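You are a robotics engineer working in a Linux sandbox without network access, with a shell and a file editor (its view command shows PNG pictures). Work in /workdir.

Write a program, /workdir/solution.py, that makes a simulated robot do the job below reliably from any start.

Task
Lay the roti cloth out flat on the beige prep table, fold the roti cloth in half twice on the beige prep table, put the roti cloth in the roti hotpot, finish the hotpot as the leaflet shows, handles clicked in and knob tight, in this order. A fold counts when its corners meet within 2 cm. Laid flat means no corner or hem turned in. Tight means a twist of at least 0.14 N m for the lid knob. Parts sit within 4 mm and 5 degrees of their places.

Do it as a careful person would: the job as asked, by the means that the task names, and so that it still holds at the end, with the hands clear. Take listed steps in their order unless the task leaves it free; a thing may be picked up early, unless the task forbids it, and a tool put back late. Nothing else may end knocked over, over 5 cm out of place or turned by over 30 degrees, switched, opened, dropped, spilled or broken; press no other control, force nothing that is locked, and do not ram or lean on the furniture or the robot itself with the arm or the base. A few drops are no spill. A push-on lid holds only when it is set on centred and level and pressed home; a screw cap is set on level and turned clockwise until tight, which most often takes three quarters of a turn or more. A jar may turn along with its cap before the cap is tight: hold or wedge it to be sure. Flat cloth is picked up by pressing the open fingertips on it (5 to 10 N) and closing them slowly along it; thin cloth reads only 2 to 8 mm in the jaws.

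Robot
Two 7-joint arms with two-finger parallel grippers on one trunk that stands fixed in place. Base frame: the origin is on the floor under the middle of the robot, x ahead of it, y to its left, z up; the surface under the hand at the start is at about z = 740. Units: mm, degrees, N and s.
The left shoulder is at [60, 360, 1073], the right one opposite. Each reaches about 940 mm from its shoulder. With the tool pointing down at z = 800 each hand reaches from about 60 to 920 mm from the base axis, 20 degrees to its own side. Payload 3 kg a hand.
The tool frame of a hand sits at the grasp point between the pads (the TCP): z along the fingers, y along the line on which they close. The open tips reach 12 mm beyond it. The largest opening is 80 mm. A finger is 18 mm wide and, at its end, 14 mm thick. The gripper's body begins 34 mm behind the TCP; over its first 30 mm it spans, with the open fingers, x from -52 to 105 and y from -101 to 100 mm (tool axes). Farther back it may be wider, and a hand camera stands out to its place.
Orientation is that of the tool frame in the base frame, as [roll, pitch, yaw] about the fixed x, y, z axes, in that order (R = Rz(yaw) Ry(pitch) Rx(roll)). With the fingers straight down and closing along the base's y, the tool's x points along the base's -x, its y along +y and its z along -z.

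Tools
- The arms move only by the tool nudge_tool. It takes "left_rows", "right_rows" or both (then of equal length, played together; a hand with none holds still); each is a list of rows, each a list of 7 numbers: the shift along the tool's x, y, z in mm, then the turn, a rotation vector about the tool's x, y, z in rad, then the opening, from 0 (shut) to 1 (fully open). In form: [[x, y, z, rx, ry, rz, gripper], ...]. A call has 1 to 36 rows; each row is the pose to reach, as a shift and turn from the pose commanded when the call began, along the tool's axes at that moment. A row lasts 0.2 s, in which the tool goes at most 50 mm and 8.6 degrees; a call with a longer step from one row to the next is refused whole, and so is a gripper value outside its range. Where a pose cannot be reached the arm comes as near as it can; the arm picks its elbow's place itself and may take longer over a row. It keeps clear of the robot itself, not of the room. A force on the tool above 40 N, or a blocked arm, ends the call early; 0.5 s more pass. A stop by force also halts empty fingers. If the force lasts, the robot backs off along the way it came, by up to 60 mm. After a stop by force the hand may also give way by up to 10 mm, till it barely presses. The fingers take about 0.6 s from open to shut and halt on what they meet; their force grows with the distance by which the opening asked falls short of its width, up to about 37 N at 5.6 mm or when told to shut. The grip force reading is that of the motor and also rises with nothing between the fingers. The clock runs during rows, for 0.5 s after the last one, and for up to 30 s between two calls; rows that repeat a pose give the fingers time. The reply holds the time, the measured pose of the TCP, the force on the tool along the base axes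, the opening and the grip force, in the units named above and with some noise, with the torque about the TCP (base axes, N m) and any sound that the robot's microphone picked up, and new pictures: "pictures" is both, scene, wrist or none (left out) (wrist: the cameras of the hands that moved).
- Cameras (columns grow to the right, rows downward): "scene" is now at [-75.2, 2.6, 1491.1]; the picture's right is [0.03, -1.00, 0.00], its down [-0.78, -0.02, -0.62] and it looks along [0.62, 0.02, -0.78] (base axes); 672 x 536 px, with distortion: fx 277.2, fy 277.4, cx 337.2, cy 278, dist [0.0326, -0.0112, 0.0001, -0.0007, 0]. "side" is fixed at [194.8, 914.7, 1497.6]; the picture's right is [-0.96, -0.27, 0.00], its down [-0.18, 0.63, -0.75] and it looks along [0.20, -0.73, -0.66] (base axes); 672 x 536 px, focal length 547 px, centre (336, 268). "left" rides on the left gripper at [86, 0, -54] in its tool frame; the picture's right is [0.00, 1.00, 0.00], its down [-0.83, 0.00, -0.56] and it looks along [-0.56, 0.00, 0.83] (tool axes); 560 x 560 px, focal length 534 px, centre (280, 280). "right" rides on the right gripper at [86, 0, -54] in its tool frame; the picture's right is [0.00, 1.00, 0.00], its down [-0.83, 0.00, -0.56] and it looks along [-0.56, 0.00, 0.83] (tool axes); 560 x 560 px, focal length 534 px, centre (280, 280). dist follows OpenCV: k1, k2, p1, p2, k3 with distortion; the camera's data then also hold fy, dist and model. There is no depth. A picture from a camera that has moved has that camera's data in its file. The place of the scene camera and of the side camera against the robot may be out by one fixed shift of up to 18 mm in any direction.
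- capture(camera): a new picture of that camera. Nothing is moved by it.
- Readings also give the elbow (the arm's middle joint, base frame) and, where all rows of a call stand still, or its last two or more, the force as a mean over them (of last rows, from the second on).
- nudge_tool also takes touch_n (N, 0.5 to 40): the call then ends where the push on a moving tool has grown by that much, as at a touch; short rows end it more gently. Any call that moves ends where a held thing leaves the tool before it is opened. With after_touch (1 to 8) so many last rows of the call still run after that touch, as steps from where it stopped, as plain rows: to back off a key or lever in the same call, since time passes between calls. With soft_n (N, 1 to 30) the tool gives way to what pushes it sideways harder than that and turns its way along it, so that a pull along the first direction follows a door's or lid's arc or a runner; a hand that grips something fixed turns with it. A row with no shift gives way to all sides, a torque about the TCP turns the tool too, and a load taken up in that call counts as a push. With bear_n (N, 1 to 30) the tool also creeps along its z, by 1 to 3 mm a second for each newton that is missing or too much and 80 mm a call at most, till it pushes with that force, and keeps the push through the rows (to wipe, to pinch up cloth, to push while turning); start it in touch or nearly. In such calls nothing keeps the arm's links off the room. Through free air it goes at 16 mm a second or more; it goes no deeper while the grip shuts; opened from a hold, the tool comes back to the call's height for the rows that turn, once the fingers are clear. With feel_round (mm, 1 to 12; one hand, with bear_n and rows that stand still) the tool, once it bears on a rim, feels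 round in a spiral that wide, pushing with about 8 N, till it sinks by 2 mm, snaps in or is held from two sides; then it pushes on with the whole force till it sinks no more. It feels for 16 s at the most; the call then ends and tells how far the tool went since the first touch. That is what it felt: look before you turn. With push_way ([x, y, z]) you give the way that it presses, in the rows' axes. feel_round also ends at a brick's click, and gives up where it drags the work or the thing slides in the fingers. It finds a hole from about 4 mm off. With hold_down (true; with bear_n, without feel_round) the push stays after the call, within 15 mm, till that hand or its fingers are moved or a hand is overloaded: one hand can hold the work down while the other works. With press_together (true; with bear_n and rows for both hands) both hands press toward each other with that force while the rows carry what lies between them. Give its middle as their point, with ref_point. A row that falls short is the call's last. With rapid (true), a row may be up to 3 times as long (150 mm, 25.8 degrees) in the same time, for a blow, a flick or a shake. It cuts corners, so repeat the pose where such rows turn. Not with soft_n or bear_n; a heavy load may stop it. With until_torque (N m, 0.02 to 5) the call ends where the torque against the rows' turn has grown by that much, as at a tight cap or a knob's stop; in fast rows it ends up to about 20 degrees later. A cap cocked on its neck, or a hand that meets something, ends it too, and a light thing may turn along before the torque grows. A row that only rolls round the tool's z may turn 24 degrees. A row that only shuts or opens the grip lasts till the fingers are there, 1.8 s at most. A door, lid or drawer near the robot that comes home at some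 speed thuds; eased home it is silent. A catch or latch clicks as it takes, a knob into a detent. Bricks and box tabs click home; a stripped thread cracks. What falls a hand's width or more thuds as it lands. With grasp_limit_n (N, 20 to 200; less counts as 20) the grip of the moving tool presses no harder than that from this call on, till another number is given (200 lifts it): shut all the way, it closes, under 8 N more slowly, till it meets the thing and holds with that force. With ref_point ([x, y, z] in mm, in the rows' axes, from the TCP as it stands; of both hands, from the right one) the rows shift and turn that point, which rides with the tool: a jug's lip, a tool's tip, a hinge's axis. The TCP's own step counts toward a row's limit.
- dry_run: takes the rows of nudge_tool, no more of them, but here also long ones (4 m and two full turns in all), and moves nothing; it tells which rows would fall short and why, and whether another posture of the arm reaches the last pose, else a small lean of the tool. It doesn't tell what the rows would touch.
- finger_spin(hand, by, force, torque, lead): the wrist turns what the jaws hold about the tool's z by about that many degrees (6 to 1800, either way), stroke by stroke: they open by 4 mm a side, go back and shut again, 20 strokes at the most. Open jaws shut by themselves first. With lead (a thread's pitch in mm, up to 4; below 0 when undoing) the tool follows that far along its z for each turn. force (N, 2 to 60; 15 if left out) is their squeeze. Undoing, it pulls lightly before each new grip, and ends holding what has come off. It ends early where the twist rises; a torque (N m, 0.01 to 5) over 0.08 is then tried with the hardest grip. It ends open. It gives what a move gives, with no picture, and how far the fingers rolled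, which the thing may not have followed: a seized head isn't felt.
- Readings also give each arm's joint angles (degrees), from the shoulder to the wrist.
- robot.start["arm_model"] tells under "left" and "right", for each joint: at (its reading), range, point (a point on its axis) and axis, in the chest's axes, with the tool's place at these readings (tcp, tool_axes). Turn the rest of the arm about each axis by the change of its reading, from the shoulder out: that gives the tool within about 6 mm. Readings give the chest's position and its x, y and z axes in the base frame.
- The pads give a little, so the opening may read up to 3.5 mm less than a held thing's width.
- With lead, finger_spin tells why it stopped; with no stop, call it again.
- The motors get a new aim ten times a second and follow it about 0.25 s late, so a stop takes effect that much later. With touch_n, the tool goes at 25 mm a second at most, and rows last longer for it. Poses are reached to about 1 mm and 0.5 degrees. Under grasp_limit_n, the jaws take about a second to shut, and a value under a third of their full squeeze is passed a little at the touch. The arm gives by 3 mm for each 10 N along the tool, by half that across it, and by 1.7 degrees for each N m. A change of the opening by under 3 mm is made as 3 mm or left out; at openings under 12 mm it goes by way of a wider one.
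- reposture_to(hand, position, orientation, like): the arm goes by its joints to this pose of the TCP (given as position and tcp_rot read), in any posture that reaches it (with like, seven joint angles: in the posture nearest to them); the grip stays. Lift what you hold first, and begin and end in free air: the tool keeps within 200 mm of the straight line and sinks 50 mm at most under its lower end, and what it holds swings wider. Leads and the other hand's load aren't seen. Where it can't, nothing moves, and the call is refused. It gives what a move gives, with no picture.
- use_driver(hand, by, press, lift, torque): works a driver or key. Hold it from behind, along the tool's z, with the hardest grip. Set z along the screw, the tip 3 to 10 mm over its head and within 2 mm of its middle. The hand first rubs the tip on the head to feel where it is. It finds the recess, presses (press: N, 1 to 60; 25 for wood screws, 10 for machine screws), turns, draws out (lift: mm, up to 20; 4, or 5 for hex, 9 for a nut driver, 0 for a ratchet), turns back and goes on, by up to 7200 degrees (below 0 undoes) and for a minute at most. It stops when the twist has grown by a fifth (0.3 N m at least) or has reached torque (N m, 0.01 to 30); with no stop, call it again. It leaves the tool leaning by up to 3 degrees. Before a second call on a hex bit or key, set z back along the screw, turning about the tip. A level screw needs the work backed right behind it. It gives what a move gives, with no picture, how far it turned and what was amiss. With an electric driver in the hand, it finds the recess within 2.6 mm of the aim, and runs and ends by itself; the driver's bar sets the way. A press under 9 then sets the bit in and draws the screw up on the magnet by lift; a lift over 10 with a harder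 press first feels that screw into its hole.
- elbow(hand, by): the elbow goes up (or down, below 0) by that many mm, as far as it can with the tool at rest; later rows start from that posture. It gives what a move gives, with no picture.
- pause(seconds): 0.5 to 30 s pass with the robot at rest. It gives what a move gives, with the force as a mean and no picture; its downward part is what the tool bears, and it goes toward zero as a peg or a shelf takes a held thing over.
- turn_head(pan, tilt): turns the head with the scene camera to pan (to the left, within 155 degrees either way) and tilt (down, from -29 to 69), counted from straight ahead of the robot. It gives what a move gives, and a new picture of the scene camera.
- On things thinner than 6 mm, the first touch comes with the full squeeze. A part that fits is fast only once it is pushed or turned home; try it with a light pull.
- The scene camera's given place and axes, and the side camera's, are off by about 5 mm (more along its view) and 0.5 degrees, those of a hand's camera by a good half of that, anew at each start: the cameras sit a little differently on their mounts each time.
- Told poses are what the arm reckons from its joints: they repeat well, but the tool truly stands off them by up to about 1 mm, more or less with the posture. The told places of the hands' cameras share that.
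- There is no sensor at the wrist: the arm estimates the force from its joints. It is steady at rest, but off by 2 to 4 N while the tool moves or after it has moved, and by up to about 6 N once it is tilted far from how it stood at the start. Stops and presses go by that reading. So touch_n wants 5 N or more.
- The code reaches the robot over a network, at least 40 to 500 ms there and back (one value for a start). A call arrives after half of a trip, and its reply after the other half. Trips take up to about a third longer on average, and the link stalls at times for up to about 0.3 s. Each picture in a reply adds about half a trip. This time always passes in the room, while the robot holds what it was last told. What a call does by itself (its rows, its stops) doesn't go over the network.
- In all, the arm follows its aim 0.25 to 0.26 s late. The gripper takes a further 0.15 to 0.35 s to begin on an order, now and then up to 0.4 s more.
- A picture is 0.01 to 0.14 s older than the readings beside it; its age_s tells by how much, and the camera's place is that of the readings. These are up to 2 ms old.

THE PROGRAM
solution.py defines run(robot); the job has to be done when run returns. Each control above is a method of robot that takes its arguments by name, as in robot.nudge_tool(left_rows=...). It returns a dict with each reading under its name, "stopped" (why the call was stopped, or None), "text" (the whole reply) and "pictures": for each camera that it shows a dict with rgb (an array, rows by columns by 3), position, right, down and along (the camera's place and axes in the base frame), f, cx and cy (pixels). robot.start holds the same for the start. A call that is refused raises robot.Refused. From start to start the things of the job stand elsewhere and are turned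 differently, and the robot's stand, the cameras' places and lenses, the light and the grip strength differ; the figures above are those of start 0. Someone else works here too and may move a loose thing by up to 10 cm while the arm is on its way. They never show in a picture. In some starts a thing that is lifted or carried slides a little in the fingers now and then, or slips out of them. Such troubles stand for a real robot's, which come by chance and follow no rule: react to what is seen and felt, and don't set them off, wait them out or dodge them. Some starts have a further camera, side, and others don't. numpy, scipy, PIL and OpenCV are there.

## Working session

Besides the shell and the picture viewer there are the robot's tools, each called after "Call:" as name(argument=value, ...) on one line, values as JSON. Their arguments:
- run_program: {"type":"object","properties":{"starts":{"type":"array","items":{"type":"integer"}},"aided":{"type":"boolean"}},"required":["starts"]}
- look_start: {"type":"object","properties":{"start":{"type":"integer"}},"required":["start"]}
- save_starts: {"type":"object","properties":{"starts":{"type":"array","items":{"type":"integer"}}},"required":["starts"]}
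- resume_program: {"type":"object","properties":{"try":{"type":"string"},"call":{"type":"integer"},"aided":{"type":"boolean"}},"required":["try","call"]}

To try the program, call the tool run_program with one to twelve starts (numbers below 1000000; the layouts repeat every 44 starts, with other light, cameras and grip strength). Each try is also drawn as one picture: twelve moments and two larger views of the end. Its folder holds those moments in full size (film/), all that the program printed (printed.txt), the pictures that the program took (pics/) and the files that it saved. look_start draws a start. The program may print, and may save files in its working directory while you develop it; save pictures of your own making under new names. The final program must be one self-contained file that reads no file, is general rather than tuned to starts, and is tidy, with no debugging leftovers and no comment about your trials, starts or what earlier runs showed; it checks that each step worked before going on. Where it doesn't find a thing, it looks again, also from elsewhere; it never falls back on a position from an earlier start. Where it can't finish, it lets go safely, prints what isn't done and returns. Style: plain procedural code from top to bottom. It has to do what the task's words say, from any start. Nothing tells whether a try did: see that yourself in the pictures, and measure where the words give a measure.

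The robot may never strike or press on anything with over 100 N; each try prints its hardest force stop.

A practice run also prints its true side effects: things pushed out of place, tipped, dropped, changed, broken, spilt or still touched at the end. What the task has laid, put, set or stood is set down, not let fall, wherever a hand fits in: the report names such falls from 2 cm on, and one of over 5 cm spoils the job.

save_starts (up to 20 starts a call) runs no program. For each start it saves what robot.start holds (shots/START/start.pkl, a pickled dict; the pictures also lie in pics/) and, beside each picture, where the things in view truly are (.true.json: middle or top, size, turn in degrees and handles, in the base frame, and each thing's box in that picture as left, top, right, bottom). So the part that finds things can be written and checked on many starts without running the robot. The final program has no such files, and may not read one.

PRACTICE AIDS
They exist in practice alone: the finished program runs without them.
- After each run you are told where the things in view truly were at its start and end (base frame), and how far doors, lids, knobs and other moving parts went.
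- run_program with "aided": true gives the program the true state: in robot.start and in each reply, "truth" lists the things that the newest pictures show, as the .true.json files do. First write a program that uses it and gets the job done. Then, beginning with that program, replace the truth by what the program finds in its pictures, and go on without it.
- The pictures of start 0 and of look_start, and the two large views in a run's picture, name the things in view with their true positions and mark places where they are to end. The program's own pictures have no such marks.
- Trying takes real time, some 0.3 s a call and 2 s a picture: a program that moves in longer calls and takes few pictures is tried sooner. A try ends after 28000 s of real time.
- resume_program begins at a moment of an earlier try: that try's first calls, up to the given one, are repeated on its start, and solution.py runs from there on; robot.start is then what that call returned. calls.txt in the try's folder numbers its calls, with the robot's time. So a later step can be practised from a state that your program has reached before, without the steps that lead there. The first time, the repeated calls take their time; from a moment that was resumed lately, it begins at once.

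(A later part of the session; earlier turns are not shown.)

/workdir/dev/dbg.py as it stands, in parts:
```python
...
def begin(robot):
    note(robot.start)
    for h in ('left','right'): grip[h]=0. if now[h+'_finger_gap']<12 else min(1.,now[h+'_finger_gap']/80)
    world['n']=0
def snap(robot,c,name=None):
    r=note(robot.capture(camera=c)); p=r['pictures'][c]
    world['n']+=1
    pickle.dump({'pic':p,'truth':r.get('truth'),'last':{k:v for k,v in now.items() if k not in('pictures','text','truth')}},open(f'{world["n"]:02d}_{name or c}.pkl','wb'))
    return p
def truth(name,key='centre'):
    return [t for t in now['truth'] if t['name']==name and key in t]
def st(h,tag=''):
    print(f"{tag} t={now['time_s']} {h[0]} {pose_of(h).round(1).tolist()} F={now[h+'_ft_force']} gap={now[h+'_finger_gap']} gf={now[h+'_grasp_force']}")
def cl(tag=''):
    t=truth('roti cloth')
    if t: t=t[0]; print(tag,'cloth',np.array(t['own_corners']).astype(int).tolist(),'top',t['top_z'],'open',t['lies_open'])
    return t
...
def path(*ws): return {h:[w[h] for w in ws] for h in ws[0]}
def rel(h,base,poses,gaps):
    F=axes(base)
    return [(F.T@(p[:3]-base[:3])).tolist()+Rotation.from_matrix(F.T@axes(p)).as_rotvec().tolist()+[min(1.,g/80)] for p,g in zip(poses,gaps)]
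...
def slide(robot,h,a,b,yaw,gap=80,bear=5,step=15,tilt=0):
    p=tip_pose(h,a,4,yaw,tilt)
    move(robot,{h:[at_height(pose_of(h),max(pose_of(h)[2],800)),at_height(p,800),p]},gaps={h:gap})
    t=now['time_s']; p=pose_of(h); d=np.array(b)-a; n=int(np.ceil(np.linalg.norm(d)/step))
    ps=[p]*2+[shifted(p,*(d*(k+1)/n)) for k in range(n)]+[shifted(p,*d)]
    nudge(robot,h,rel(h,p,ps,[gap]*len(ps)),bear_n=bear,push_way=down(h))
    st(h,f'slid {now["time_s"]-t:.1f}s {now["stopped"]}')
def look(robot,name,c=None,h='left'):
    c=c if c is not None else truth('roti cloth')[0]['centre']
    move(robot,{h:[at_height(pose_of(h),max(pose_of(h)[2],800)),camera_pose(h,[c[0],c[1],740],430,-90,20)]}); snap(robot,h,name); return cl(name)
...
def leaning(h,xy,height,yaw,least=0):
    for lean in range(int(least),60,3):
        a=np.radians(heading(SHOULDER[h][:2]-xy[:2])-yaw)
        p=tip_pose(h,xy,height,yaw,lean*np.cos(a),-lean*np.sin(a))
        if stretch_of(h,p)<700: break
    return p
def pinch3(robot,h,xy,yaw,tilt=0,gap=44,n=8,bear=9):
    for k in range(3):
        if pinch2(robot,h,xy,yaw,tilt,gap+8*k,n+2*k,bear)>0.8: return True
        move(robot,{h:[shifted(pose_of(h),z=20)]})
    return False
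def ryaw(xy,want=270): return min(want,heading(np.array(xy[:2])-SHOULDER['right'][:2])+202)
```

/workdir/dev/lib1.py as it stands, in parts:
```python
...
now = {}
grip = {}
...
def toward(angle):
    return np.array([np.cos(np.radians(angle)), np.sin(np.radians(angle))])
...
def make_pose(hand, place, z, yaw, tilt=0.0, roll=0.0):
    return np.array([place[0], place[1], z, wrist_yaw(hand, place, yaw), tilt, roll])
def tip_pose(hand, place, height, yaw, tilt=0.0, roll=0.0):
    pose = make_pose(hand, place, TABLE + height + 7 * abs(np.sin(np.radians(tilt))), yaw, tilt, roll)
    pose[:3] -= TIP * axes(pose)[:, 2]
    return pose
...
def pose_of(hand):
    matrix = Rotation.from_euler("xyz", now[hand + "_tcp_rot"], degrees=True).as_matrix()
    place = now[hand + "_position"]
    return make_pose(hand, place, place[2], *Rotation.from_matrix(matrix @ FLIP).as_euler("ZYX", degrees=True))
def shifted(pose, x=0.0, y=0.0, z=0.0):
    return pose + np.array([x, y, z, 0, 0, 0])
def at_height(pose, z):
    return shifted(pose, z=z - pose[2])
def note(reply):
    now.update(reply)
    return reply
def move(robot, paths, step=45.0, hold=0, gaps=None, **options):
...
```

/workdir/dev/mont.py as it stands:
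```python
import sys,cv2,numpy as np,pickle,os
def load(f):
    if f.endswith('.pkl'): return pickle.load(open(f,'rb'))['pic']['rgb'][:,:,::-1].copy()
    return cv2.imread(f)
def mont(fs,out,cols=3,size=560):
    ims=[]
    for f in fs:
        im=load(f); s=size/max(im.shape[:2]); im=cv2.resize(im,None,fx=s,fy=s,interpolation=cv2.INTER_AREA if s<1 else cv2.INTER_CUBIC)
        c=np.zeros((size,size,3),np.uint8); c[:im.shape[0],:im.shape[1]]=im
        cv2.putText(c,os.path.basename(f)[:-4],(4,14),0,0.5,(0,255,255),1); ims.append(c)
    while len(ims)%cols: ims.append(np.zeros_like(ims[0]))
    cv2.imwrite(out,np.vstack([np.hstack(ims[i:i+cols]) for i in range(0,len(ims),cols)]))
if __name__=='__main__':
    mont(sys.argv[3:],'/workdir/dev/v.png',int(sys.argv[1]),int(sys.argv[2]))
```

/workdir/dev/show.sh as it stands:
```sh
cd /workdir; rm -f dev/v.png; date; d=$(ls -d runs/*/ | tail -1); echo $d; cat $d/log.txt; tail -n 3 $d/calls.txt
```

Call:
resume_program(try="runs/020_start7", call=35, aided=true)

```text
start 7: the program ran to its end; ended at 140 s after 15 calls; force stops 0; side effects: none; picture: runs/024_start7/film.png
truly, at the start (base frame, mm): roti cloth middle [613.0, 219.0, 751.0], its own corners [[511.0, 190.0, 741.0], [590.0, 274.0, 741.0], [706.0, 339.0, 741.0], [706.0, 157.0, 741.0]], 36% lying open; beige prep table top [745.0, -80.0, 740.0], turned -90.0 degrees; roti hotpot top [547.0, -14.0, 752.0], turned -6.0 degrees; roti hotpot middle [547.0, -14.0, 775.0], turned -6.0 degrees; hotpot lid middle [605.0, -573.0, 758.0], turned 43.0 degrees; lid knob middle [469.0, -280.0, 758.0], turned -89.0 degrees; hotpot handle middle [517.0, -279.0, 778.0], turned -89.0 degrees; hotpot handle middle [581.0, -278.0, 778.0], turned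 -89.0 degrees; handle tray middle [529.0, -279.0, 750.0], turned -89.0 degrees; hotpot leaflet middle [853.0, 91.0, 873.0], turned -98.0 degrees
truly, at the end (base frame, mm): roti cloth middle [489.0, 354.0, 742.0], its own corners [[611.0, 214.0, 741.0], [410.0, 219.0, 741.0], [396.0, 493.0, 741.0], [616.0, 486.0, 741.0]], 85% lying open; beige prep table top [745.0, -80.0, 740.0], turned -90.0 degrees; roti hotpot top [547.0, -19.0, 752.0], turned -7.0 degrees; roti hotpot middle [547.0, -19.0, 775.0], turned -7.0 degrees; hotpot lid middle [605.0, -573.0, 758.0], turned 43.0 degrees; lid knob middle [469.0, -280.0, 758.0], turned -89.0 degrees; hotpot handle middle [517.0, -279.0, 778.0], turned -89.0 degrees; hotpot handle middle [581.0, -278.0, 778.0], turned -89.0 degrees; handle tray middle [529.0, -279.0, 750.0], turned -89.0 degrees
```

```bash
cd /workdir; . dev/show.sh; python dev/vis.py 1 190 1.27 $d/*laid.pkl; cp dev/v.png dev/v2.png; python dev/mont.py 4 482 $d/0[1-3]*.pkl dev/v2.png
```

```text
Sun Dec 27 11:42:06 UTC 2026
runs/024_start7/
pinched 8.9s t=116.2 r [503.8, 307.8, 753.9, 258.1, 12.4, 0.2] F=[0.0, -1.7, 9.2] gap=2.0 gf=37.9
 cloth [[674, 283, 752], [486, 290, 741], [460, 561, 741], [665, 550, 741]] top 768.0 open 0.78
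pinched 4.8s t=123.3 l [492.5, 541.7, 753.7, -90.1, 0.3, 0.0] F=[0.4, -1.4, 8.8] gap=2.0 gf=38.1
right off by 5.2 [695.9, 238.4, 1049.3, 245.4, 30.1, 12.2] [695.2, 235.7, 1053.7, 245.2, 30.6, 12.4] []
 t=127.6 l [699.8, 466.7, 1048.4, -90.0, -0.1, 0.0] F=[1.0, 0.4, 1.4] gap=2.0 gf=38.1
 t=127.6 r [695.9, 238.4, 1049.3, 245.4, 30.1, 12.2] F=[-1.4, -0.8, 1.6] gap=2.0 gf=38.0
hang cloth [[727, 211, 833], [694, 228, 1015], [693, 487, 1019], [689, 474, 814]] top 1057.0 open 0.12
 t=132.7 l [393.8, 467.1, 763.4, -90.0, -0.1, -0.3] F=[3.4, -0.8, 3.2] gap=2.0 gf=37.6
 t=132.7 r [394.6, 237.7, 762.3, 262.8, 11.1, 4.6] F=[0.3, -1.9, 2.2] gap=2.0 gf=37.4
laid cloth [[611, 214, 741], [410, 219, 741], [396, 493, 741], [616, 486, 741]] top 767.0 open 0.85
48 137.7 s nudge_tool
49 140.1 s nudge_tool
50 140.3 s capture
```

View /workdir/dev/v.png

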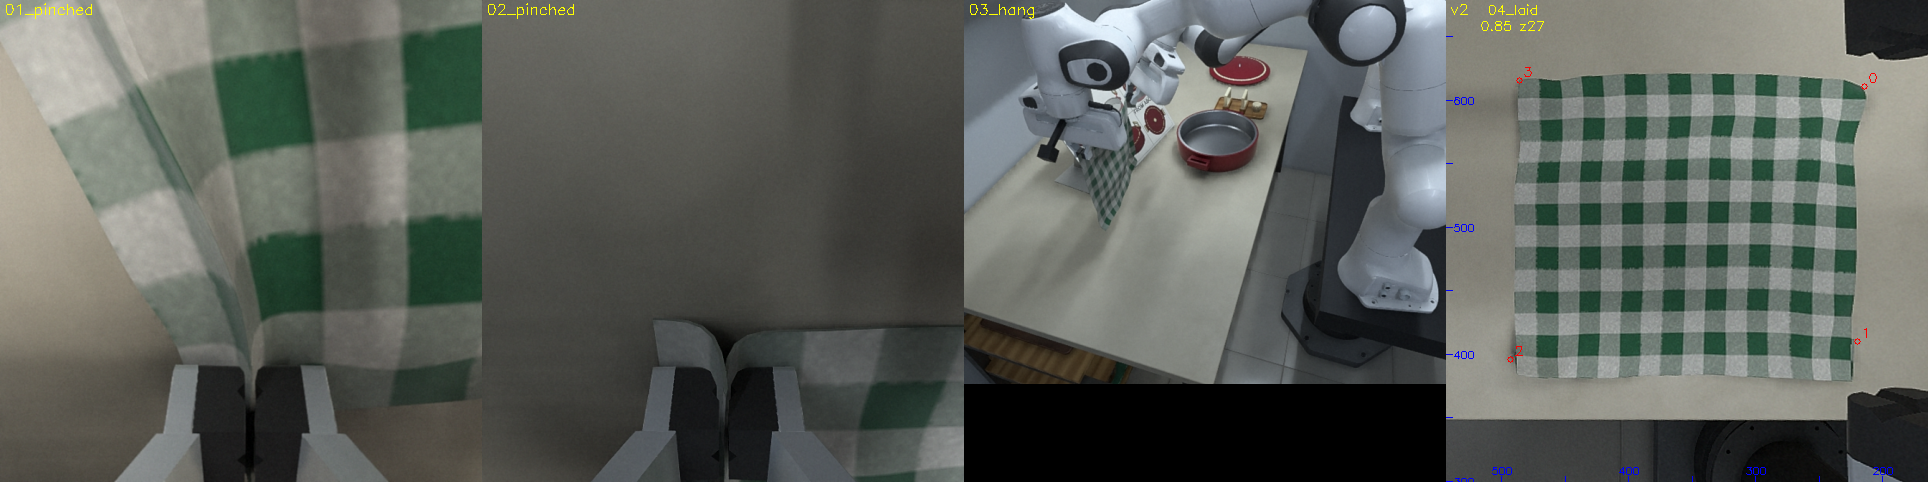

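```bash
cd /workdir; cat > dev/e15.py <<'EOF'
def run(robot):
    begin(robot)
    c=truth('roti cloth')[0]
    move(robot,{'left':[make_pose('left',[590,560],850,-90)],'right':[make_pose('right',[520,150],900,245)]})
    A=np.array(c['own_corners'][0][:2])+[-26,22]
    pinch3(robot,'right',A,ryaw(A),tilt=10,gap=40)
    snap(robot,'right','pinched'); c=cl()
    pinch3(robot,'left',np.array(c['own_corners'][3][:2])+[-26,-20],-90,gap=40)
    snap(robot,'left','pinched')
    def both(x,h,span=228,y=240): return {'right':leaning('right',np.array([x,y]),h,ryaw([x,y]),12),'left':tip_pose('left',[x,y+span],h,-90,0)}
    move(robot,path({h:shifted(pose_of(h),z=30) for h in ('left','right')},both(600,200,224),both(700,300,226)),step=35,hold=4); st('left'); st('right')
    snap(robot,'side','hang');cl('hang')
    move(robot,path(both(700,250),both(610,205),both(470,50),both(420,20)),step=25); st('left'); st('right')
    move(robot,path(both(420,15)),gaps={'left':80,'right':80},hold=4)
    move(robot,path(both(420,70)))
    move(robot,{'right':[make_pose('right',[400,0],950,235,0)]})
    look(robot,'laid',[520,360])
EOF
cat dev/lib1.py dev/dbg.py dev/e15.py > solution.py
```

```text
(no output)
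```

Call:
resume_program(try="runs/024_start7", call=50, aided=true)

```text
start 7: the program ran to its end; ended at 173 s after 15 calls; force stops 0; side effects: none; picture: runs/025_start7/film.png
truly, at the start (base frame, mm): roti cloth middle [613.0, 219.0, 751.0], its own corners [[511.0, 190.0, 741.0], [590.0, 274.0, 741.0], [706.0, 339.0, 741.0], [706.0, 157.0, 741.0]], 36% lying open; beige prep table top [745.0, -80.0, 740.0], turned -90.0 degrees; roti hotpot top [547.0, -14.0, 752.0], turned -6.0 degrees; roti hotpot middle [547.0, -14.0, 775.0], turned -6.0 degrees; hotpot lid middle [605.0, -573.0, 758.0], turned 43.0 degrees; lid knob middle [469.0, -280.0, 758.0], turned -89.0 degrees; hotpot handle middle [517.0, -279.0, 778.0], turned -89.0 degrees; hotpot handle middle [581.0, -278.0, 778.0], turned -89.0 degrees; handle tray middle [529.0, -279.0, 750.0], turned -89.0 degrees; hotpot leaflet middle [853.0, 91.0, 873.0], turned -98.0 degrees
truly, at the end (base frame, mm): roti cloth middle [504.0, 356.0, 741.0], its own corners [[426.0, 223.0, 748.0], [638.0, 223.0, 742.0], [630.0, 497.0, 741.0], [427.0, 489.0, 743.0]], 88% lying open; beige prep table top [745.0, -80.0, 740.0], turned -90.0 degrees; roti hotpot top [547.0, -19.0, 752.0], turned -7.0 degrees; roti hotpot middle [547.0, -19.0, 775.0], turned -7.0 degrees; hotpot lid middle [605.0, -573.0, 758.0], turned 43.0 degrees; lid knob middle [469.0, -280.0, 758.0], turned -89.0 degrees; hotpot handle middle [517.0, -279.0, 778.0], turned -89.0 degrees; hotpot handle middle [581.0, -278.0, 778.0], turned -89.0 degrees; handle tray middle [529.0, -279.0, 750.0], turned -89.0 degrees
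```

```bash
cd /workdir; . dev/show.sh; python dev/vis.py 1 190 1.27 $d/*laid.pkl; cp dev/v.png dev/v2.png; python dev/mont.py 4 482 $d/0[1-3]*.pkl dev/v2.png
```

```text
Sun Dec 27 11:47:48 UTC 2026
runs/025_start7/
pinched 5.0s t=150.3 r [586.0, 235.4, 753.7, 250.7, 10.2, 0.4] F=[0.3, -0.8, 9.2] gap=2.0 gf=38.3
 cloth [[597, 222, 740], [435, 207, 741], [411, 481, 741], [621, 484, 741]] top 756.0 open 0.83
pinched 3.6s t=156.2 l [596.1, 462.5, 753.9, -90.2, -0.1, 0.4] F=[1.9, -2.3, 7.9] gap=1.4 gf=37.5
right off by 5.3 [695.5, 236.1, 1048.4, 245.3, 30.3, 12.1] [695.2, 235.7, 1053.7, 245.2, 30.6, 12.4] []
 t=160.4 l [701.4, 466.5, 1048.7, -89.9, -0.3, -0.4] F=[1.3, -3.9, 1.0] gap=1.4 gf=38.1
 t=160.4 r [695.5, 236.1, 1048.4, 245.3, 30.3, 12.1] F=[-0.7, 2.4, 0.8] gap=2.0 gf=37.7
hang cloth [[709, 228, 1024], [725, 223, 817], [699, 493, 820], [710, 485, 1021]] top 1054.0 open 0.14
 t=165.2 l [419.1, 469.3, 770.4, -89.9, 0.2, 0.2] F=[1.7, -4.3, 2.8] gap=1.4 gf=38.0
 t=165.2 r [420.1, 238.8, 772.8, 260.5, 11.6, 4.8] F=[0.1, 1.9, 0.8] gap=2.0 gf=38.2
laid cloth [[426, 223, 748], [638, 223, 742], [630, 497, 741], [427, 489, 743]] top 757.0 open 0.88
63 170.4 s nudge_tool
64 172.8 s nudge_tool
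65 173.0 s capture
```

View /workdir/dev/v.png

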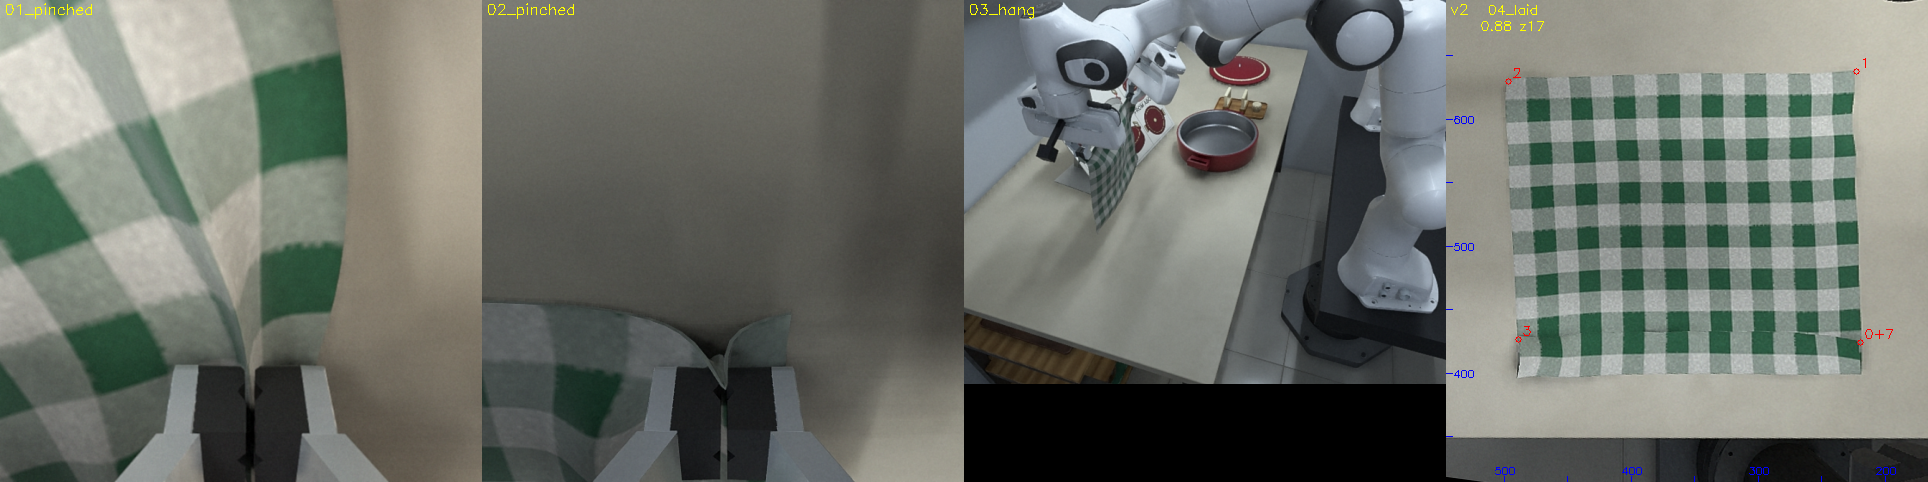

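```bash
cd /workdir; cat > dev/e16.py <<'EOF'
def run(robot):
    begin(robot)
    h='left'
    for k,y in enumerate([440,275]):
        a=tip_pose(h,[462,y],4,0); b=tip_pose(h,[365,y],4,0)
        move(robot,{h:[at_height(a,800),shifted(a,z=8)]},gaps={h:80})
        move(robot,{h:[a,b]},step=12); st(h)
        look(robot,f'brush{k}',[500,360])
EOF
cat dev/lib1.py dev/dbg.py dev/e16.py > solution.py
```

```text
(no output)
```

Call:
resume_program(try="runs/025_start7", call=65, aided=true)

```text
start 7: the program ran to its end; ended at 194 s after 8 calls; force stops 0; side effects: none; picture: runs/026_start7/film.png
truly, at the start (base frame, mm): roti cloth middle [613.0, 219.0, 751.0], its own corners [[511.0, 190.0, 741.0], [590.0, 274.0, 741.0], [706.0, 339.0, 741.0], [706.0, 157.0, 741.0]], 36% lying open; beige prep table top [745.0, -80.0, 740.0], turned -90.0 degrees; roti hotpot top [547.0, -14.0, 752.0], turned -6.0 degrees; roti hotpot middle [547.0, -14.0, 775.0], turned -6.0 degrees; hotpot lid middle [605.0, -573.0, 758.0], turned 43.0 degrees; lid knob middle [469.0, -280.0, 758.0], turned -89.0 degrees; hotpot handle middle [517.0, -279.0, 778.0], turned -89.0 degrees; hotpot handle middle [581.0, -278.0, 778.0], turned -89.0 degrees; handle tray middle [529.0, -279.0, 750.0], turned -89.0 degrees; hotpot leaflet middle [853.0, 91.0, 873.0], turned -98.0 degrees
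truly, at the end (base frame, mm): roti cloth middle [468.0, 352.0, 741.0], its own corners [[377.0, 220.0, 744.0], [598.0, 215.0, 742.0], [597.0, 490.0, 741.0], [384.0, 488.0, 742.0]], 88% lying open; beige prep table top [745.0, -80.0, 740.0], turned -90.0 degrees; roti hotpot top [547.0, -19.0, 752.0], turned -7.0 degrees; roti hotpot middle [547.0, -19.0, 775.0], turned -7.0 degrees; hotpot lid middle [605.0, -573.0, 758.0], turned 43.0 degrees; lid knob middle [469.0, -280.0, 758.0], turned -89.0 degrees; hotpot handle middle [517.0, -279.0, 778.0], turned -89.0 degrees; hotpot handle middle [581.0, -278.0, 778.0], turned -89.0 degrees; handle tray middle [529.0, -279.0, 750.0], turned -89.0 degrees
```

```bash
cd /workdir; . dev/show.sh; python dev/vis.py 2 190 1.3 $d/*.pkl
```

```text
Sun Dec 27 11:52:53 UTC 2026
runs/026_start7/
 t=179.4 l [365.3, 439.7, 755.6, -0.1, -0.1, -0.2] F=[2.2, -0.4, 1.7] gap=80.1 gf=0.1
brush0 cloth [[427, 220, 746], [637, 246, 742], [596, 517, 741], [382, 485, 742]] top 754.0 open 0.88
 t=189.6 l [365.3, 275.4, 755.6, 0.2, -0.1, -0.0] F=[2.1, -1.6, 1.4] gap=80.1 gf=0.2
brush1 cloth [[377, 220, 744], [598, 215, 742], [597, 490, 741], [384, 488, 742]] top 755.0 open 0.88
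71 189.6 s nudge_tool
72 193.2 s nudge_tool
73 193.4 s capture
```

View /workdir/dev/v.png

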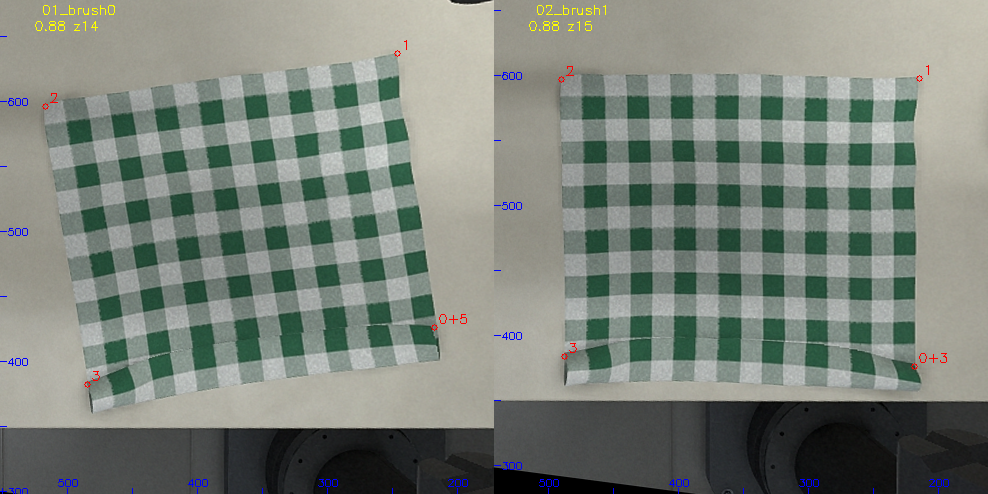

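```bash
cd /workdir; cat > dev/e17.py <<'EOF'
def run(robot):
    begin(robot)
    c=truth('roti cloth')[0]
    move(robot,{'left':[make_pose('left',[590,560],850,-135)],'right':[make_pose('right',[520,150],900,135)]})
    A=np.array(c['own_corners'][1][:2])+[-28,28]
    pinch3(robot,'right',A,135,gap=38)
    snap(robot,'right','pinched'); c=cl()
    pinch3(robot,'left',np.array(c['own_corners'][2][:2])+[-28,-28],-135,gap=38)
    snap(robot,'left','pinched')
    def both(x,h,span=205,y=250): return {'right':leaning('right',np.array([x,y]),h,90,0),'left':tip_pose('left',[x,y+span],h,-90,0)}
    move(robot,path({h:shifted(pose_of(h),z=30) for h in ('left','right')},both(580,200,200),both(690,300,205)),step=35,hold=4); st('left'); st('right')
    snap(robot,'side','hang');cl('hang')
    move(robot,path(both(690,260),both(600,215),both(460,50),both(410,20)),step=25); st('left'); st('right')
    snap(robot,'side','low');cl('low')
    move(robot,path(both(410,15)),gaps={'left':80,'right':80},hold=4)
    move(robot,path(both(410,70)))
    move(robot,{'right':[make_pose('right',[400,0],950,135,0)]})
    look(robot,'laid',[520,360])
EOF
cat dev/lib1.py dev/dbg.py dev/e17.py > solution.py
```

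```text
(no output)
```

Call:
resume_program(try="runs/026_start7", call=73, aided=true)

```text
start 7: the program ran to its end; ended at 239 s after 16 calls; force stops 0; side effects: none; picture: runs/027_start7/film.png
truly, at the start (base frame, mm): roti cloth middle [613.0, 219.0, 751.0], its own corners [[511.0, 190.0, 741.0], [590.0, 274.0, 741.0], [706.0, 339.0, 741.0], [706.0, 157.0, 741.0]], 36% lying open; beige prep table top [745.0, -80.0, 740.0], turned -90.0 degrees; roti hotpot top [547.0, -14.0, 752.0], turned -6.0 degrees; roti hotpot middle [547.0, -14.0, 775.0], turned -6.0 degrees; hotpot lid middle [605.0, -573.0, 758.0], turned 43.0 degrees; lid knob middle [469.0, -280.0, 758.0], turned -89.0 degrees; hotpot handle middle [517.0, -279.0, 778.0], turned -89.0 degrees; hotpot handle middle [581.0, -278.0, 778.0], turned -89.0 degrees; handle tray middle [529.0, -279.0, 750.0], turned -89.0 degrees; hotpot leaflet middle [853.0, 91.0, 873.0], turned -98.0 degrees
truly, at the end (base frame, mm): roti cloth middle [460.0, 351.0, 747.0], its own corners [[584.0, 251.0, 741.0], [439.0, 229.0, 752.0], [424.0, 475.0, 765.0], [534.0, 393.0, 764.0]], 50% lying open; beige prep table top [745.0, -80.0, 740.0], turned -90.0 degrees; roti hotpot top [547.0, -19.0, 752.0], turned -7.0 degrees; roti hotpot middle [547.0, -19.0, 775.0], turned -7.0 degrees; hotpot lid middle [605.0, -573.0, 758.0], turned 43.0 degrees; lid knob middle [469.0, -280.0, 758.0], turned -89.0 degrees; hotpot handle middle [517.0, -279.0, 778.0], turned -89.0 degrees; hotpot handle middle [581.0, -278.0, 778.0], turned -89.0 degrees; handle tray middle [529.0, -279.0, 750.0], turned -89.0 degrees
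```

```bash
cd /workdir; . dev/show.sh; python dev/vis.py 1 190 1.27 $d/*laid.pkl; cp dev/v.png dev/v2.png; python dev/mont.py 4 482 $d/0[1-3]*.pkl dev/v2.png
```

```text
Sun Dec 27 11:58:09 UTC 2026
runs/027_start7/
pinched 14.1s t=213.6 r [571.0, 244.5, 752.5, 134.8, -0.5, -0.4] F=[-2.0, -3.5, 8.8] gap=1.7 gf=38.3
 cloth [[391, 210, 745], [590, 226, 759], [608, 473, 741], [392, 480, 742]] top 759.0 open 0.82
pinched 3.5s t=220.3 l [580.5, 445.1, 753.9, -135.4, 0.2, 0.2] F=[2.0, -2.9, 7.4] gap=2.0 gf=37.6
left off by 4.6 [690.7, 452.8, 1048.0, -90.0, -0.6, -0.3] [690.0, 455.0, 1052.0, -90.0, 0.0, 0.0] []
right off by 6.4 [683.0, 247.9, 1047.2, 90.1, -23.0, -23.6] [685.2, 245.7, 1052.8, 90.0, -23.0, -23.7] []
 t=224.8 l [690.7, 452.8, 1048.0, -90.0, -0.6, -0.3] F=[0.8, -7.1, 0.7] gap=2.0 gf=37.4
 t=224.8 r [683.0, 247.9, 1047.2, 90.1, -23.0, -23.6] F=[-1.0, 6.2, 0.0] gap=1.7 gf=37.7
hang cloth [[662, 253, 808], [680, 222, 1039], [707, 474, 1049], [703, 433, 883]] top 1049.0 open 0.17
 t=229.7 l [410.3, 456.7, 771.9, -89.8, 0.1, -0.2] F=[2.2, -10.2, 2.0] gap=2.0 gf=38.4
 t=229.7 r [411.2, 251.1, 773.7, 89.9, -0.1, -0.2] F=[0.6, 9.0, 0.5] gap=1.7 gf=38.3
low cloth [[584, 250, 741], [408, 223, 770], [426, 479, 774], [534, 394, 767]] top 774.0 open 0.48
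right off by 4.7 [410.1, 246.1, 764.3, 89.7, 0.4, 0.1] [410.0, 250.0, 767.0, 90.0, -0.0, 0.0] []
laid cloth [[584, 251, 741], [439, 229, 752], [424, 475, 765], [534, 393, 764]] top 772.0 open 0.5
87 235.8 s nudge_tool
88 238.4 s nudge_tool
89 238.6 s capture
```

View /workdir/dev/v.png

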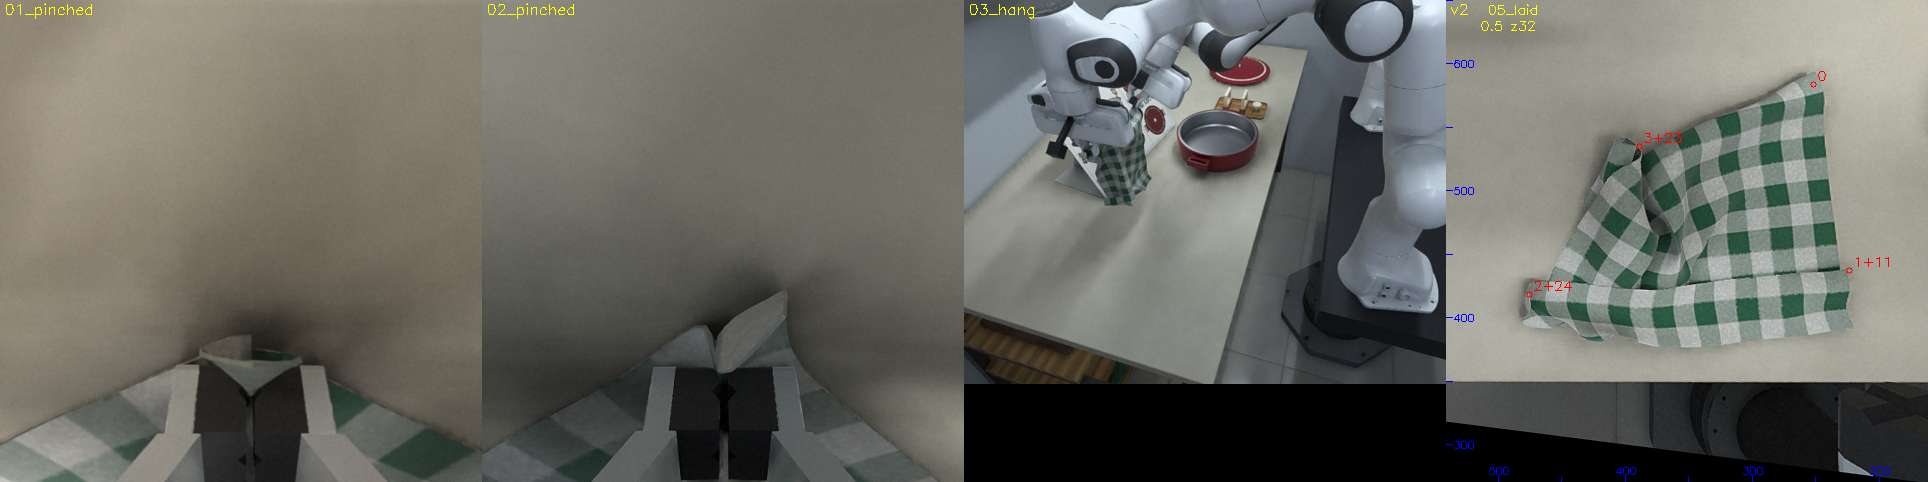

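```bash
cd /workdir; cat >> dev/dbg.py <<'EOF'
def unpinch3(robot,outs,gap=44,n=8,bear=5,slide=22):
    t=now['time_s']; rows={}
    for h,out in outs.items():
        p=pose_of(h); d=toward(out)*slide
        gaps=[0]*2+[12+(gap-12)*k/(n-1) for k in range(n)]+[gap]
        ps=[p]*2+[shifted(p,*(d*(k+1)/n)) for k in range(n)]+[shifted(p,*d)]
        rows[h+'_rows']=rel(h,p,ps,gaps); grip[h]=gap/80
    note(robot.nudge_tool(**rows,bear_n=bear))
    for h in outs: st(h,f'unpinched {now["time_s"]-t:.1f}s {now["stopped"]}')
EOF
cat > dev/e18.py <<'EOF'
def run(robot):
    begin(robot)
    c=truth('roti cloth')[0]
    move(robot,{'left':[make_pose('left',[590,560],850,-135)],'right':[make_pose('right',[520,150],900,135)]})
    A=np.array(c['own_corners'][1][:2])+[-28,28]
    pinch3(robot,'right',A,135,gap=38)
    snap(robot,'right','pinched'); c=cl()
    pinch3(robot,'left',np.array(c['own_corners'][2][:2])+[-28,-28],-135,gap=38)
    snap(robot,'left','pinched')
    def both(x,h,span=200,y=245): return {'right':leaning('right',np.array([x,y]),h,135,0),'left':tip_pose('left',[x,y+span],h,-135,0)}
    move(robot,path({h:shifted(pose_of(h),z=30) for h in ('left','right')},both(480,220,198),both(280,300,198)),step=35,hold=6); st('left'); st('right')
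    snap(robot,'side','hang');cl('hang')
    move(robot,path(both(280,250),both(360,205),both(500,40),both(540,12),both(545,6)),step=25); st('left'); st('right')
    snap(robot,'side','low');cl('low')
    unpinch3(robot,{'left':45,'right':-45})
    move(robot,{h:[shifted(pose_of(h),z=60)] for h in ('left','right')})
    move(robot,{'right':[make_pose('right',[400,0],950,135,0)]})
    c=look(robot,'laid',[480,360])
    slide(robot,'left',np.array([520,345]),[610,345],0,step=10,bear=6)
    look(robot,'slid',[520,360])
EOF
cat dev/lib1.py dev/dbg.py dev/e18.py > solution.py
```

```text
(no output)
```

Call:
resume_program(try="runs/026_start7", call=73, aided=true)

```text
start 7: the program ran to its end; ended at 253 s after 23 calls; force stops 0; side effects: none; picture: runs/028_start7/film.png
truly, at the start (base frame, mm): roti cloth middle [613.0, 219.0, 751.0], its own corners [[511.0, 190.0, 741.0], [590.0, 274.0, 741.0], [706.0, 339.0, 741.0], [706.0, 157.0, 741.0]], 36% lying open; beige prep table top [745.0, -80.0, 740.0], turned -90.0 degrees; roti hotpot top [547.0, -14.0, 752.0], turned -6.0 degrees; roti hotpot middle [547.0, -14.0, 775.0], turned -6.0 degrees; hotpot lid middle [605.0, -573.0, 758.0], turned 43.0 degrees; lid knob middle [469.0, -280.0, 758.0], turned -89.0 degrees; hotpot handle middle [517.0, -279.0, 778.0], turned -89.0 degrees; hotpot handle middle [581.0, -278.0, 778.0], turned -89.0 degrees; handle tray middle [529.0, -279.0, 750.0], turned -89.0 degrees; hotpot leaflet middle [853.0, 91.0, 873.0], turned -98.0 degrees
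truly, at the end (base frame, mm): roti cloth middle [510.0, 339.0, 741.0], its own corners [[383.0, 200.0, 743.0], [649.0, 211.0, 742.0], [642.0, 484.0, 741.0], [373.0, 470.0, 752.0]], 99% lying open; beige prep table top [745.0, -80.0, 740.0], turned -90.0 degrees; roti hotpot middle [547.0, -19.0, 775.0], turned -7.0 degrees; hotpot lid middle [605.0, -573.0, 758.0], turned 43.0 degrees; lid knob middle [469.0, -280.0, 758.0], turned -89.0 degrees; hotpot handle middle [517.0, -279.0, 778.0], turned -89.0 degrees; hotpot handle middle [581.0, -278.0, 778.0], turned -89.0 degrees; handle tray middle [529.0, -279.0, 750.0], turned -89.0 degrees
```

```bash
cd /workdir; . dev/show.sh; python dev/vis.py 2 190 1.27 $d/*laid.pkl $d/*slid.pkl; cp dev/v.png dev/v2.png; python dev/mont.py 2 482 $d/0[3-4]*.pkl;  python -c "
import cv2,numpy as np
cv2.imwrite('dev/v.png',np.hstack([cv2.imread('dev/v.png'),cv2.imread('dev/v2.png')]))"
```

```text
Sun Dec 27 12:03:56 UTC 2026
runs/028_start7/
pinched 5.1s t=204.5 r [572.1, 243.5, 752.8, 134.7, 0.1, -0.7] F=[0.9, -0.9, 8.6] gap=0.0 gf=29.1
right off by 6.3 [570.5, 242.6, 766.8, 134.7, 0.2, -0.5] [572.1, 243.5, 772.8, 134.7, 0.1, -0.7] []
pinched 8.6s t=215.2 r [571.8, 244.4, 752.5, 134.9, -0.2, 0.0] F=[-0.8, -1.5, 8.1] gap=3.1 gf=4.1
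 cloth [[407, 205, 746], [595, 228, 765], [611, 471, 741], [395, 474, 742]] top 767.0 open 0.77
pinched 4.0s t=222.1 l [583.9, 442.5, 753.8, -135.4, 0.1, 0.1] F=[-0.4, -2.1, 8.7] gap=2.0 gf=38.1
left off by 4.9 [279.8, 440.7, 1047.7, -134.8, -0.1, -0.1] [280.0, 443.0, 1052.0, -135.0, 0.0, 0.0] []
right off by 4.4 [280.3, 245.1, 1047.6, 135.3, 0.1, 0.5] [280.0, 245.0, 1052.0, 135.0, -0.0, 0.0] []
 t=227.4 l [279.8, 440.7, 1047.7, -134.8, -0.1, -0.1] F=[1.0, -0.7, 1.1] gap=2.0 gf=37.9
 t=227.4 r [280.3, 245.1, 1047.6, 135.3, 0.1, 0.5] F=[1.1, -1.5, 0.9] gap=1.7 gf=38.6
hang cloth [[258, 194, 856], [300, 228, 1002], [311, 471, 1040], [222, 452, 831]] top 1051.0 open 0.22
 t=232.1 l [545.1, 446.1, 757.9, -134.9, 0.0, -0.0] F=[-1.4, -1.0, 4.1] gap=2.0 gf=37.8
 t=232.1 r [544.9, 244.2, 758.6, 135.0, -0.2, 0.1] F=[-0.1, -0.7, 0.5] gap=1.7 gf=37.8
low cloth [[334, 201, 740], [583, 230, 741], [576, 477, 752], [318, 471, 746]] top 769.0 open 0.83
unpinched 3.1s None t=235.2 l [560.0, 462.4, 755.3, -135.0, -0.1, -0.1] F=[-1.2, -1.4, 2.8] gap=44.0 gf=0.1
unpinched 3.1s None t=235.2 r [560.4, 229.6, 752.8, 135.0, 0.0, -0.3] F=[0.4, 0.3, 3.7] gap=44.2 gf=0.0
laid cloth [[325, 199, 738], [592, 216, 742], [583, 479, 742], [316, 466, 726]] top 755.0 open 0.92
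slid 3.1s None t=248.8 l [610.6, 344.2, 753.4, -0.4, -0.2, -0.0] F=[-2.7, -0.1, 5.6] gap=80.1 gf=0.1
slid cloth [[383, 200, 743], [649, 211, 742], [642, 484, 741], [373, 470, 752]] top 752.0 open 0.99
94 248.8 s nudge_tool
95 252.6 s nudge_tool
96 252.8 s capture
```

View /workdir/dev/v.png

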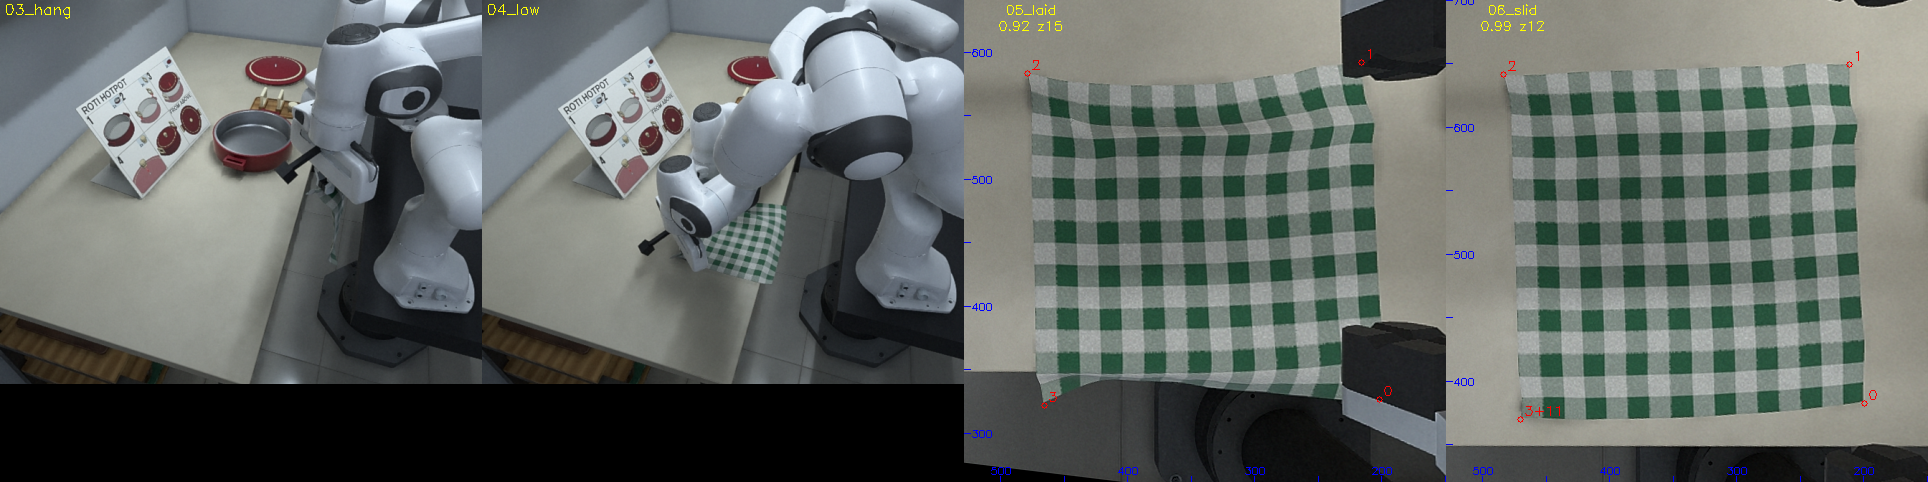

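```bash
cd /workdir; cat > dev/e19.py <<'EOF'
def run(robot):
    begin(robot)
    c=truth('roti cloth')[0]
    move(robot,{'left':[make_pose('left',[420,500],850,-45)],'right':[make_pose('right',[420,150],900,225)]})
    A=np.array(c['own_corners'][0][:2])+[28,28]
    pinch3(robot,'right',A,225,tilt=10,gap=40)
    snap(robot,'right','pinched'); c=cl()
    pinch3(robot,'left',np.array(c['own_corners'][3][:2])+[28,-28],-45,gap=40)
    snap(robot,'left','pinched')
    def both(x,h,span=200,y=240): return {'right':leaning('right',np.array([x,y]),h,225,9),'left':tip_pose('left',[x,y+span],h,-45,0)}
    move(robot,path({h:shifted(pose_of(h),z=30) for h in ('left','right')},both(360,200,198),both(340,280,198)),step=35,hold=4); st('left'); st('right')
    snap(robot,'side','hang');cl('hang')
    move(robot,path(both(340,245),both(420,205),both(540,100),both(590,70),both(540,80),both(470,55),both(440,40)),step=22); st('left'); st('right')
    snap(robot,'left','low');snap(robot,'side','low');c=cl('low')
    x=np.mean([c['own_corners'][k][0] for k in (1,2)])+38
    y=np.mean([c['own_corners'][k][1] for k in (1,2)])-100
    move(robot,path(both(x,20,y=y),both(x,8,y=y)),step=10)
    snap(robot,'left','down');c=cl('down')
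    unpinch3(robot,{'left':135,'right':-135},slide=16,bear=4)
    move(robot,{h:[shifted(pose_of(h),z=60)] for h in ('left','right')})
    move(robot,{'right':[make_pose('right',[400,0],950,225,0)]})
    c=look(robot,'laid',[480,360])
EOF
cat dev/lib1.py dev/dbg.py dev/e19.py > solution.py
```

```text
(no output)
```

Call:
resume_program(try="runs/028_start7", call=96, aided=true)

```text
start 7: the program ran to its end; ended at 302 s after 22 calls; force stops 0; side effects: none; picture: runs/029_start7/film.png
truly, at the start (base frame, mm): roti cloth middle [613.0, 219.0, 751.0], its own corners [[511.0, 190.0, 741.0], [590.0, 274.0, 741.0], [706.0, 339.0, 741.0], [706.0, 157.0, 741.0]], 36% lying open; beige prep table top [745.0, -80.0, 740.0], turned -90.0 degrees; roti hotpot top [547.0, -14.0, 752.0], turned -6.0 degrees; roti hotpot middle [547.0, -14.0, 775.0], turned -6.0 degrees; hotpot lid middle [605.0, -573.0, 758.0], turned 43.0 degrees; lid knob middle [469.0, -280.0, 758.0], turned -89.0 degrees; hotpot handle middle [517.0, -279.0, 778.0], turned -89.0 degrees; hotpot handle middle [581.0, -278.0, 778.0], turned -89.0 degrees; handle tray middle [529.0, -279.0, 750.0], turned -89.0 degrees; hotpot leaflet middle [853.0, 91.0, 873.0], turned -98.0 degrees
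truly, at the end (base frame, mm): roti cloth middle [518.0, 371.0, 745.0], its own corners [[455.0, 238.0, 741.0], [472.0, 240.0, 741.0], [474.0, 511.0, 745.0], [451.0, 482.0, 766.0]], 46% lying open; beige prep table top [745.0, -80.0, 740.0], turned -90.0 degrees; roti hotpot top [547.0, -19.0, 752.0], turned -7.0 degrees; roti hotpot middle [547.0, -19.0, 775.0], turned -7.0 degrees; hotpot lid middle [605.0, -573.0, 758.0], turned 43.0 degrees; lid knob middle [469.0, -280.0, 758.0], turned -89.0 degrees; hotpot handle middle [517.0, -279.0, 778.0], turned -89.0 degrees; hotpot handle middle [581.0, -278.0, 778.0], turned -89.0 degrees; handle tray middle [529.0, -279.0, 750.0], turned -89.0 degrees
```

```bash
cd /workdir; . dev/show.sh; python dev/vis.py 1 170 1.42 $d/*laid.pkl; cp dev/v.png dev/v2.png; python dev/mont.py 4 482 $d/0[1-6]*.pkl dev/v2.png
```

```text
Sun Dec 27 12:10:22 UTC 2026
runs/029_start7/
pinched 3.7s t=262.1 r [410.2, 227.7, 753.9, 225.0, 10.4, -0.2] F=[-0.9, -2.9, 9.8] gap=2.0 gf=38.8
 cloth [[391, 207, 765], [637, 206, 743], [640, 482, 741], [369, 459, 752]] top 765.0 open 0.91
pinched 3.5s t=268.2 l [397.1, 430.0, 753.5, -45.1, -0.4, -0.0] F=[1.3, -2.2, 8.6] gap=0.0 gf=29.3
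pinched 8.7s t=279.1 l [396.6, 430.1, 753.6, -44.8, -0.2, -0.1] F=[1.5, -4.0, 8.5] gap=4.5 gf=5.2
right off by 4.8 [339.9, 239.2, 1028.2, 224.9, 8.2, -2.7] [339.2, 238.3, 1032.9, 225.0, 8.5, -3.1] []
 t=283.4 l [341.7, 438.3, 1030.8, -44.8, 0.3, -0.2] F=[1.7, -1.6, 0.1] gap=2.2 gf=38.2
 t=283.4 r [339.9, 239.2, 1028.2, 224.9, 8.2, -2.7] F=[0.3, -0.1, 0.9] gap=2.0 gf=37.7
hang cloth [[311, 213, 1023], [356, 244, 799], [352, 486, 834], [313, 443, 1030]] top 1036.0 open 0.21
 t=289.9 l [440.4, 439.1, 792.1, -45.3, 0.1, 0.1] F=[2.9, -1.3, 2.5] gap=2.2 gf=37.5
 t=289.9 r [437.5, 239.0, 792.6, 224.9, 8.7, -2.1] F=[0.6, 1.5, 1.3] gap=2.0 gf=37.9
low cloth [[408, 214, 786], [436, 229, 741], [460, 501, 742], [412, 445, 791]] top 797.0 open 0.45
down cloth [[456, 239, 752], [471, 241, 741], [472, 508, 744], [457, 471, 759]] top 765.0 open 0.41
unpinched 3.1s None t=295.9 l [475.1, 477.8, 756.1, -44.8, 0.0, -0.2] F=[1.7, -1.3, 3.1] gap=44.2 gf=0.0
unpinched 3.1s None t=295.9 r [474.7, 252.3, 753.7, 225.0, 9.0, -1.7] F=[1.0, -0.8, 1.0] gap=43.7 gf=0.2
laid cloth [[455, 238, 741], [472, 240, 741], [474, 511, 745], [451, 482, 766]] top 766.0 open 0.46
116 299.4 s nudge_tool
117 302.2 s nudge_tool
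118 302.3 s capture
```

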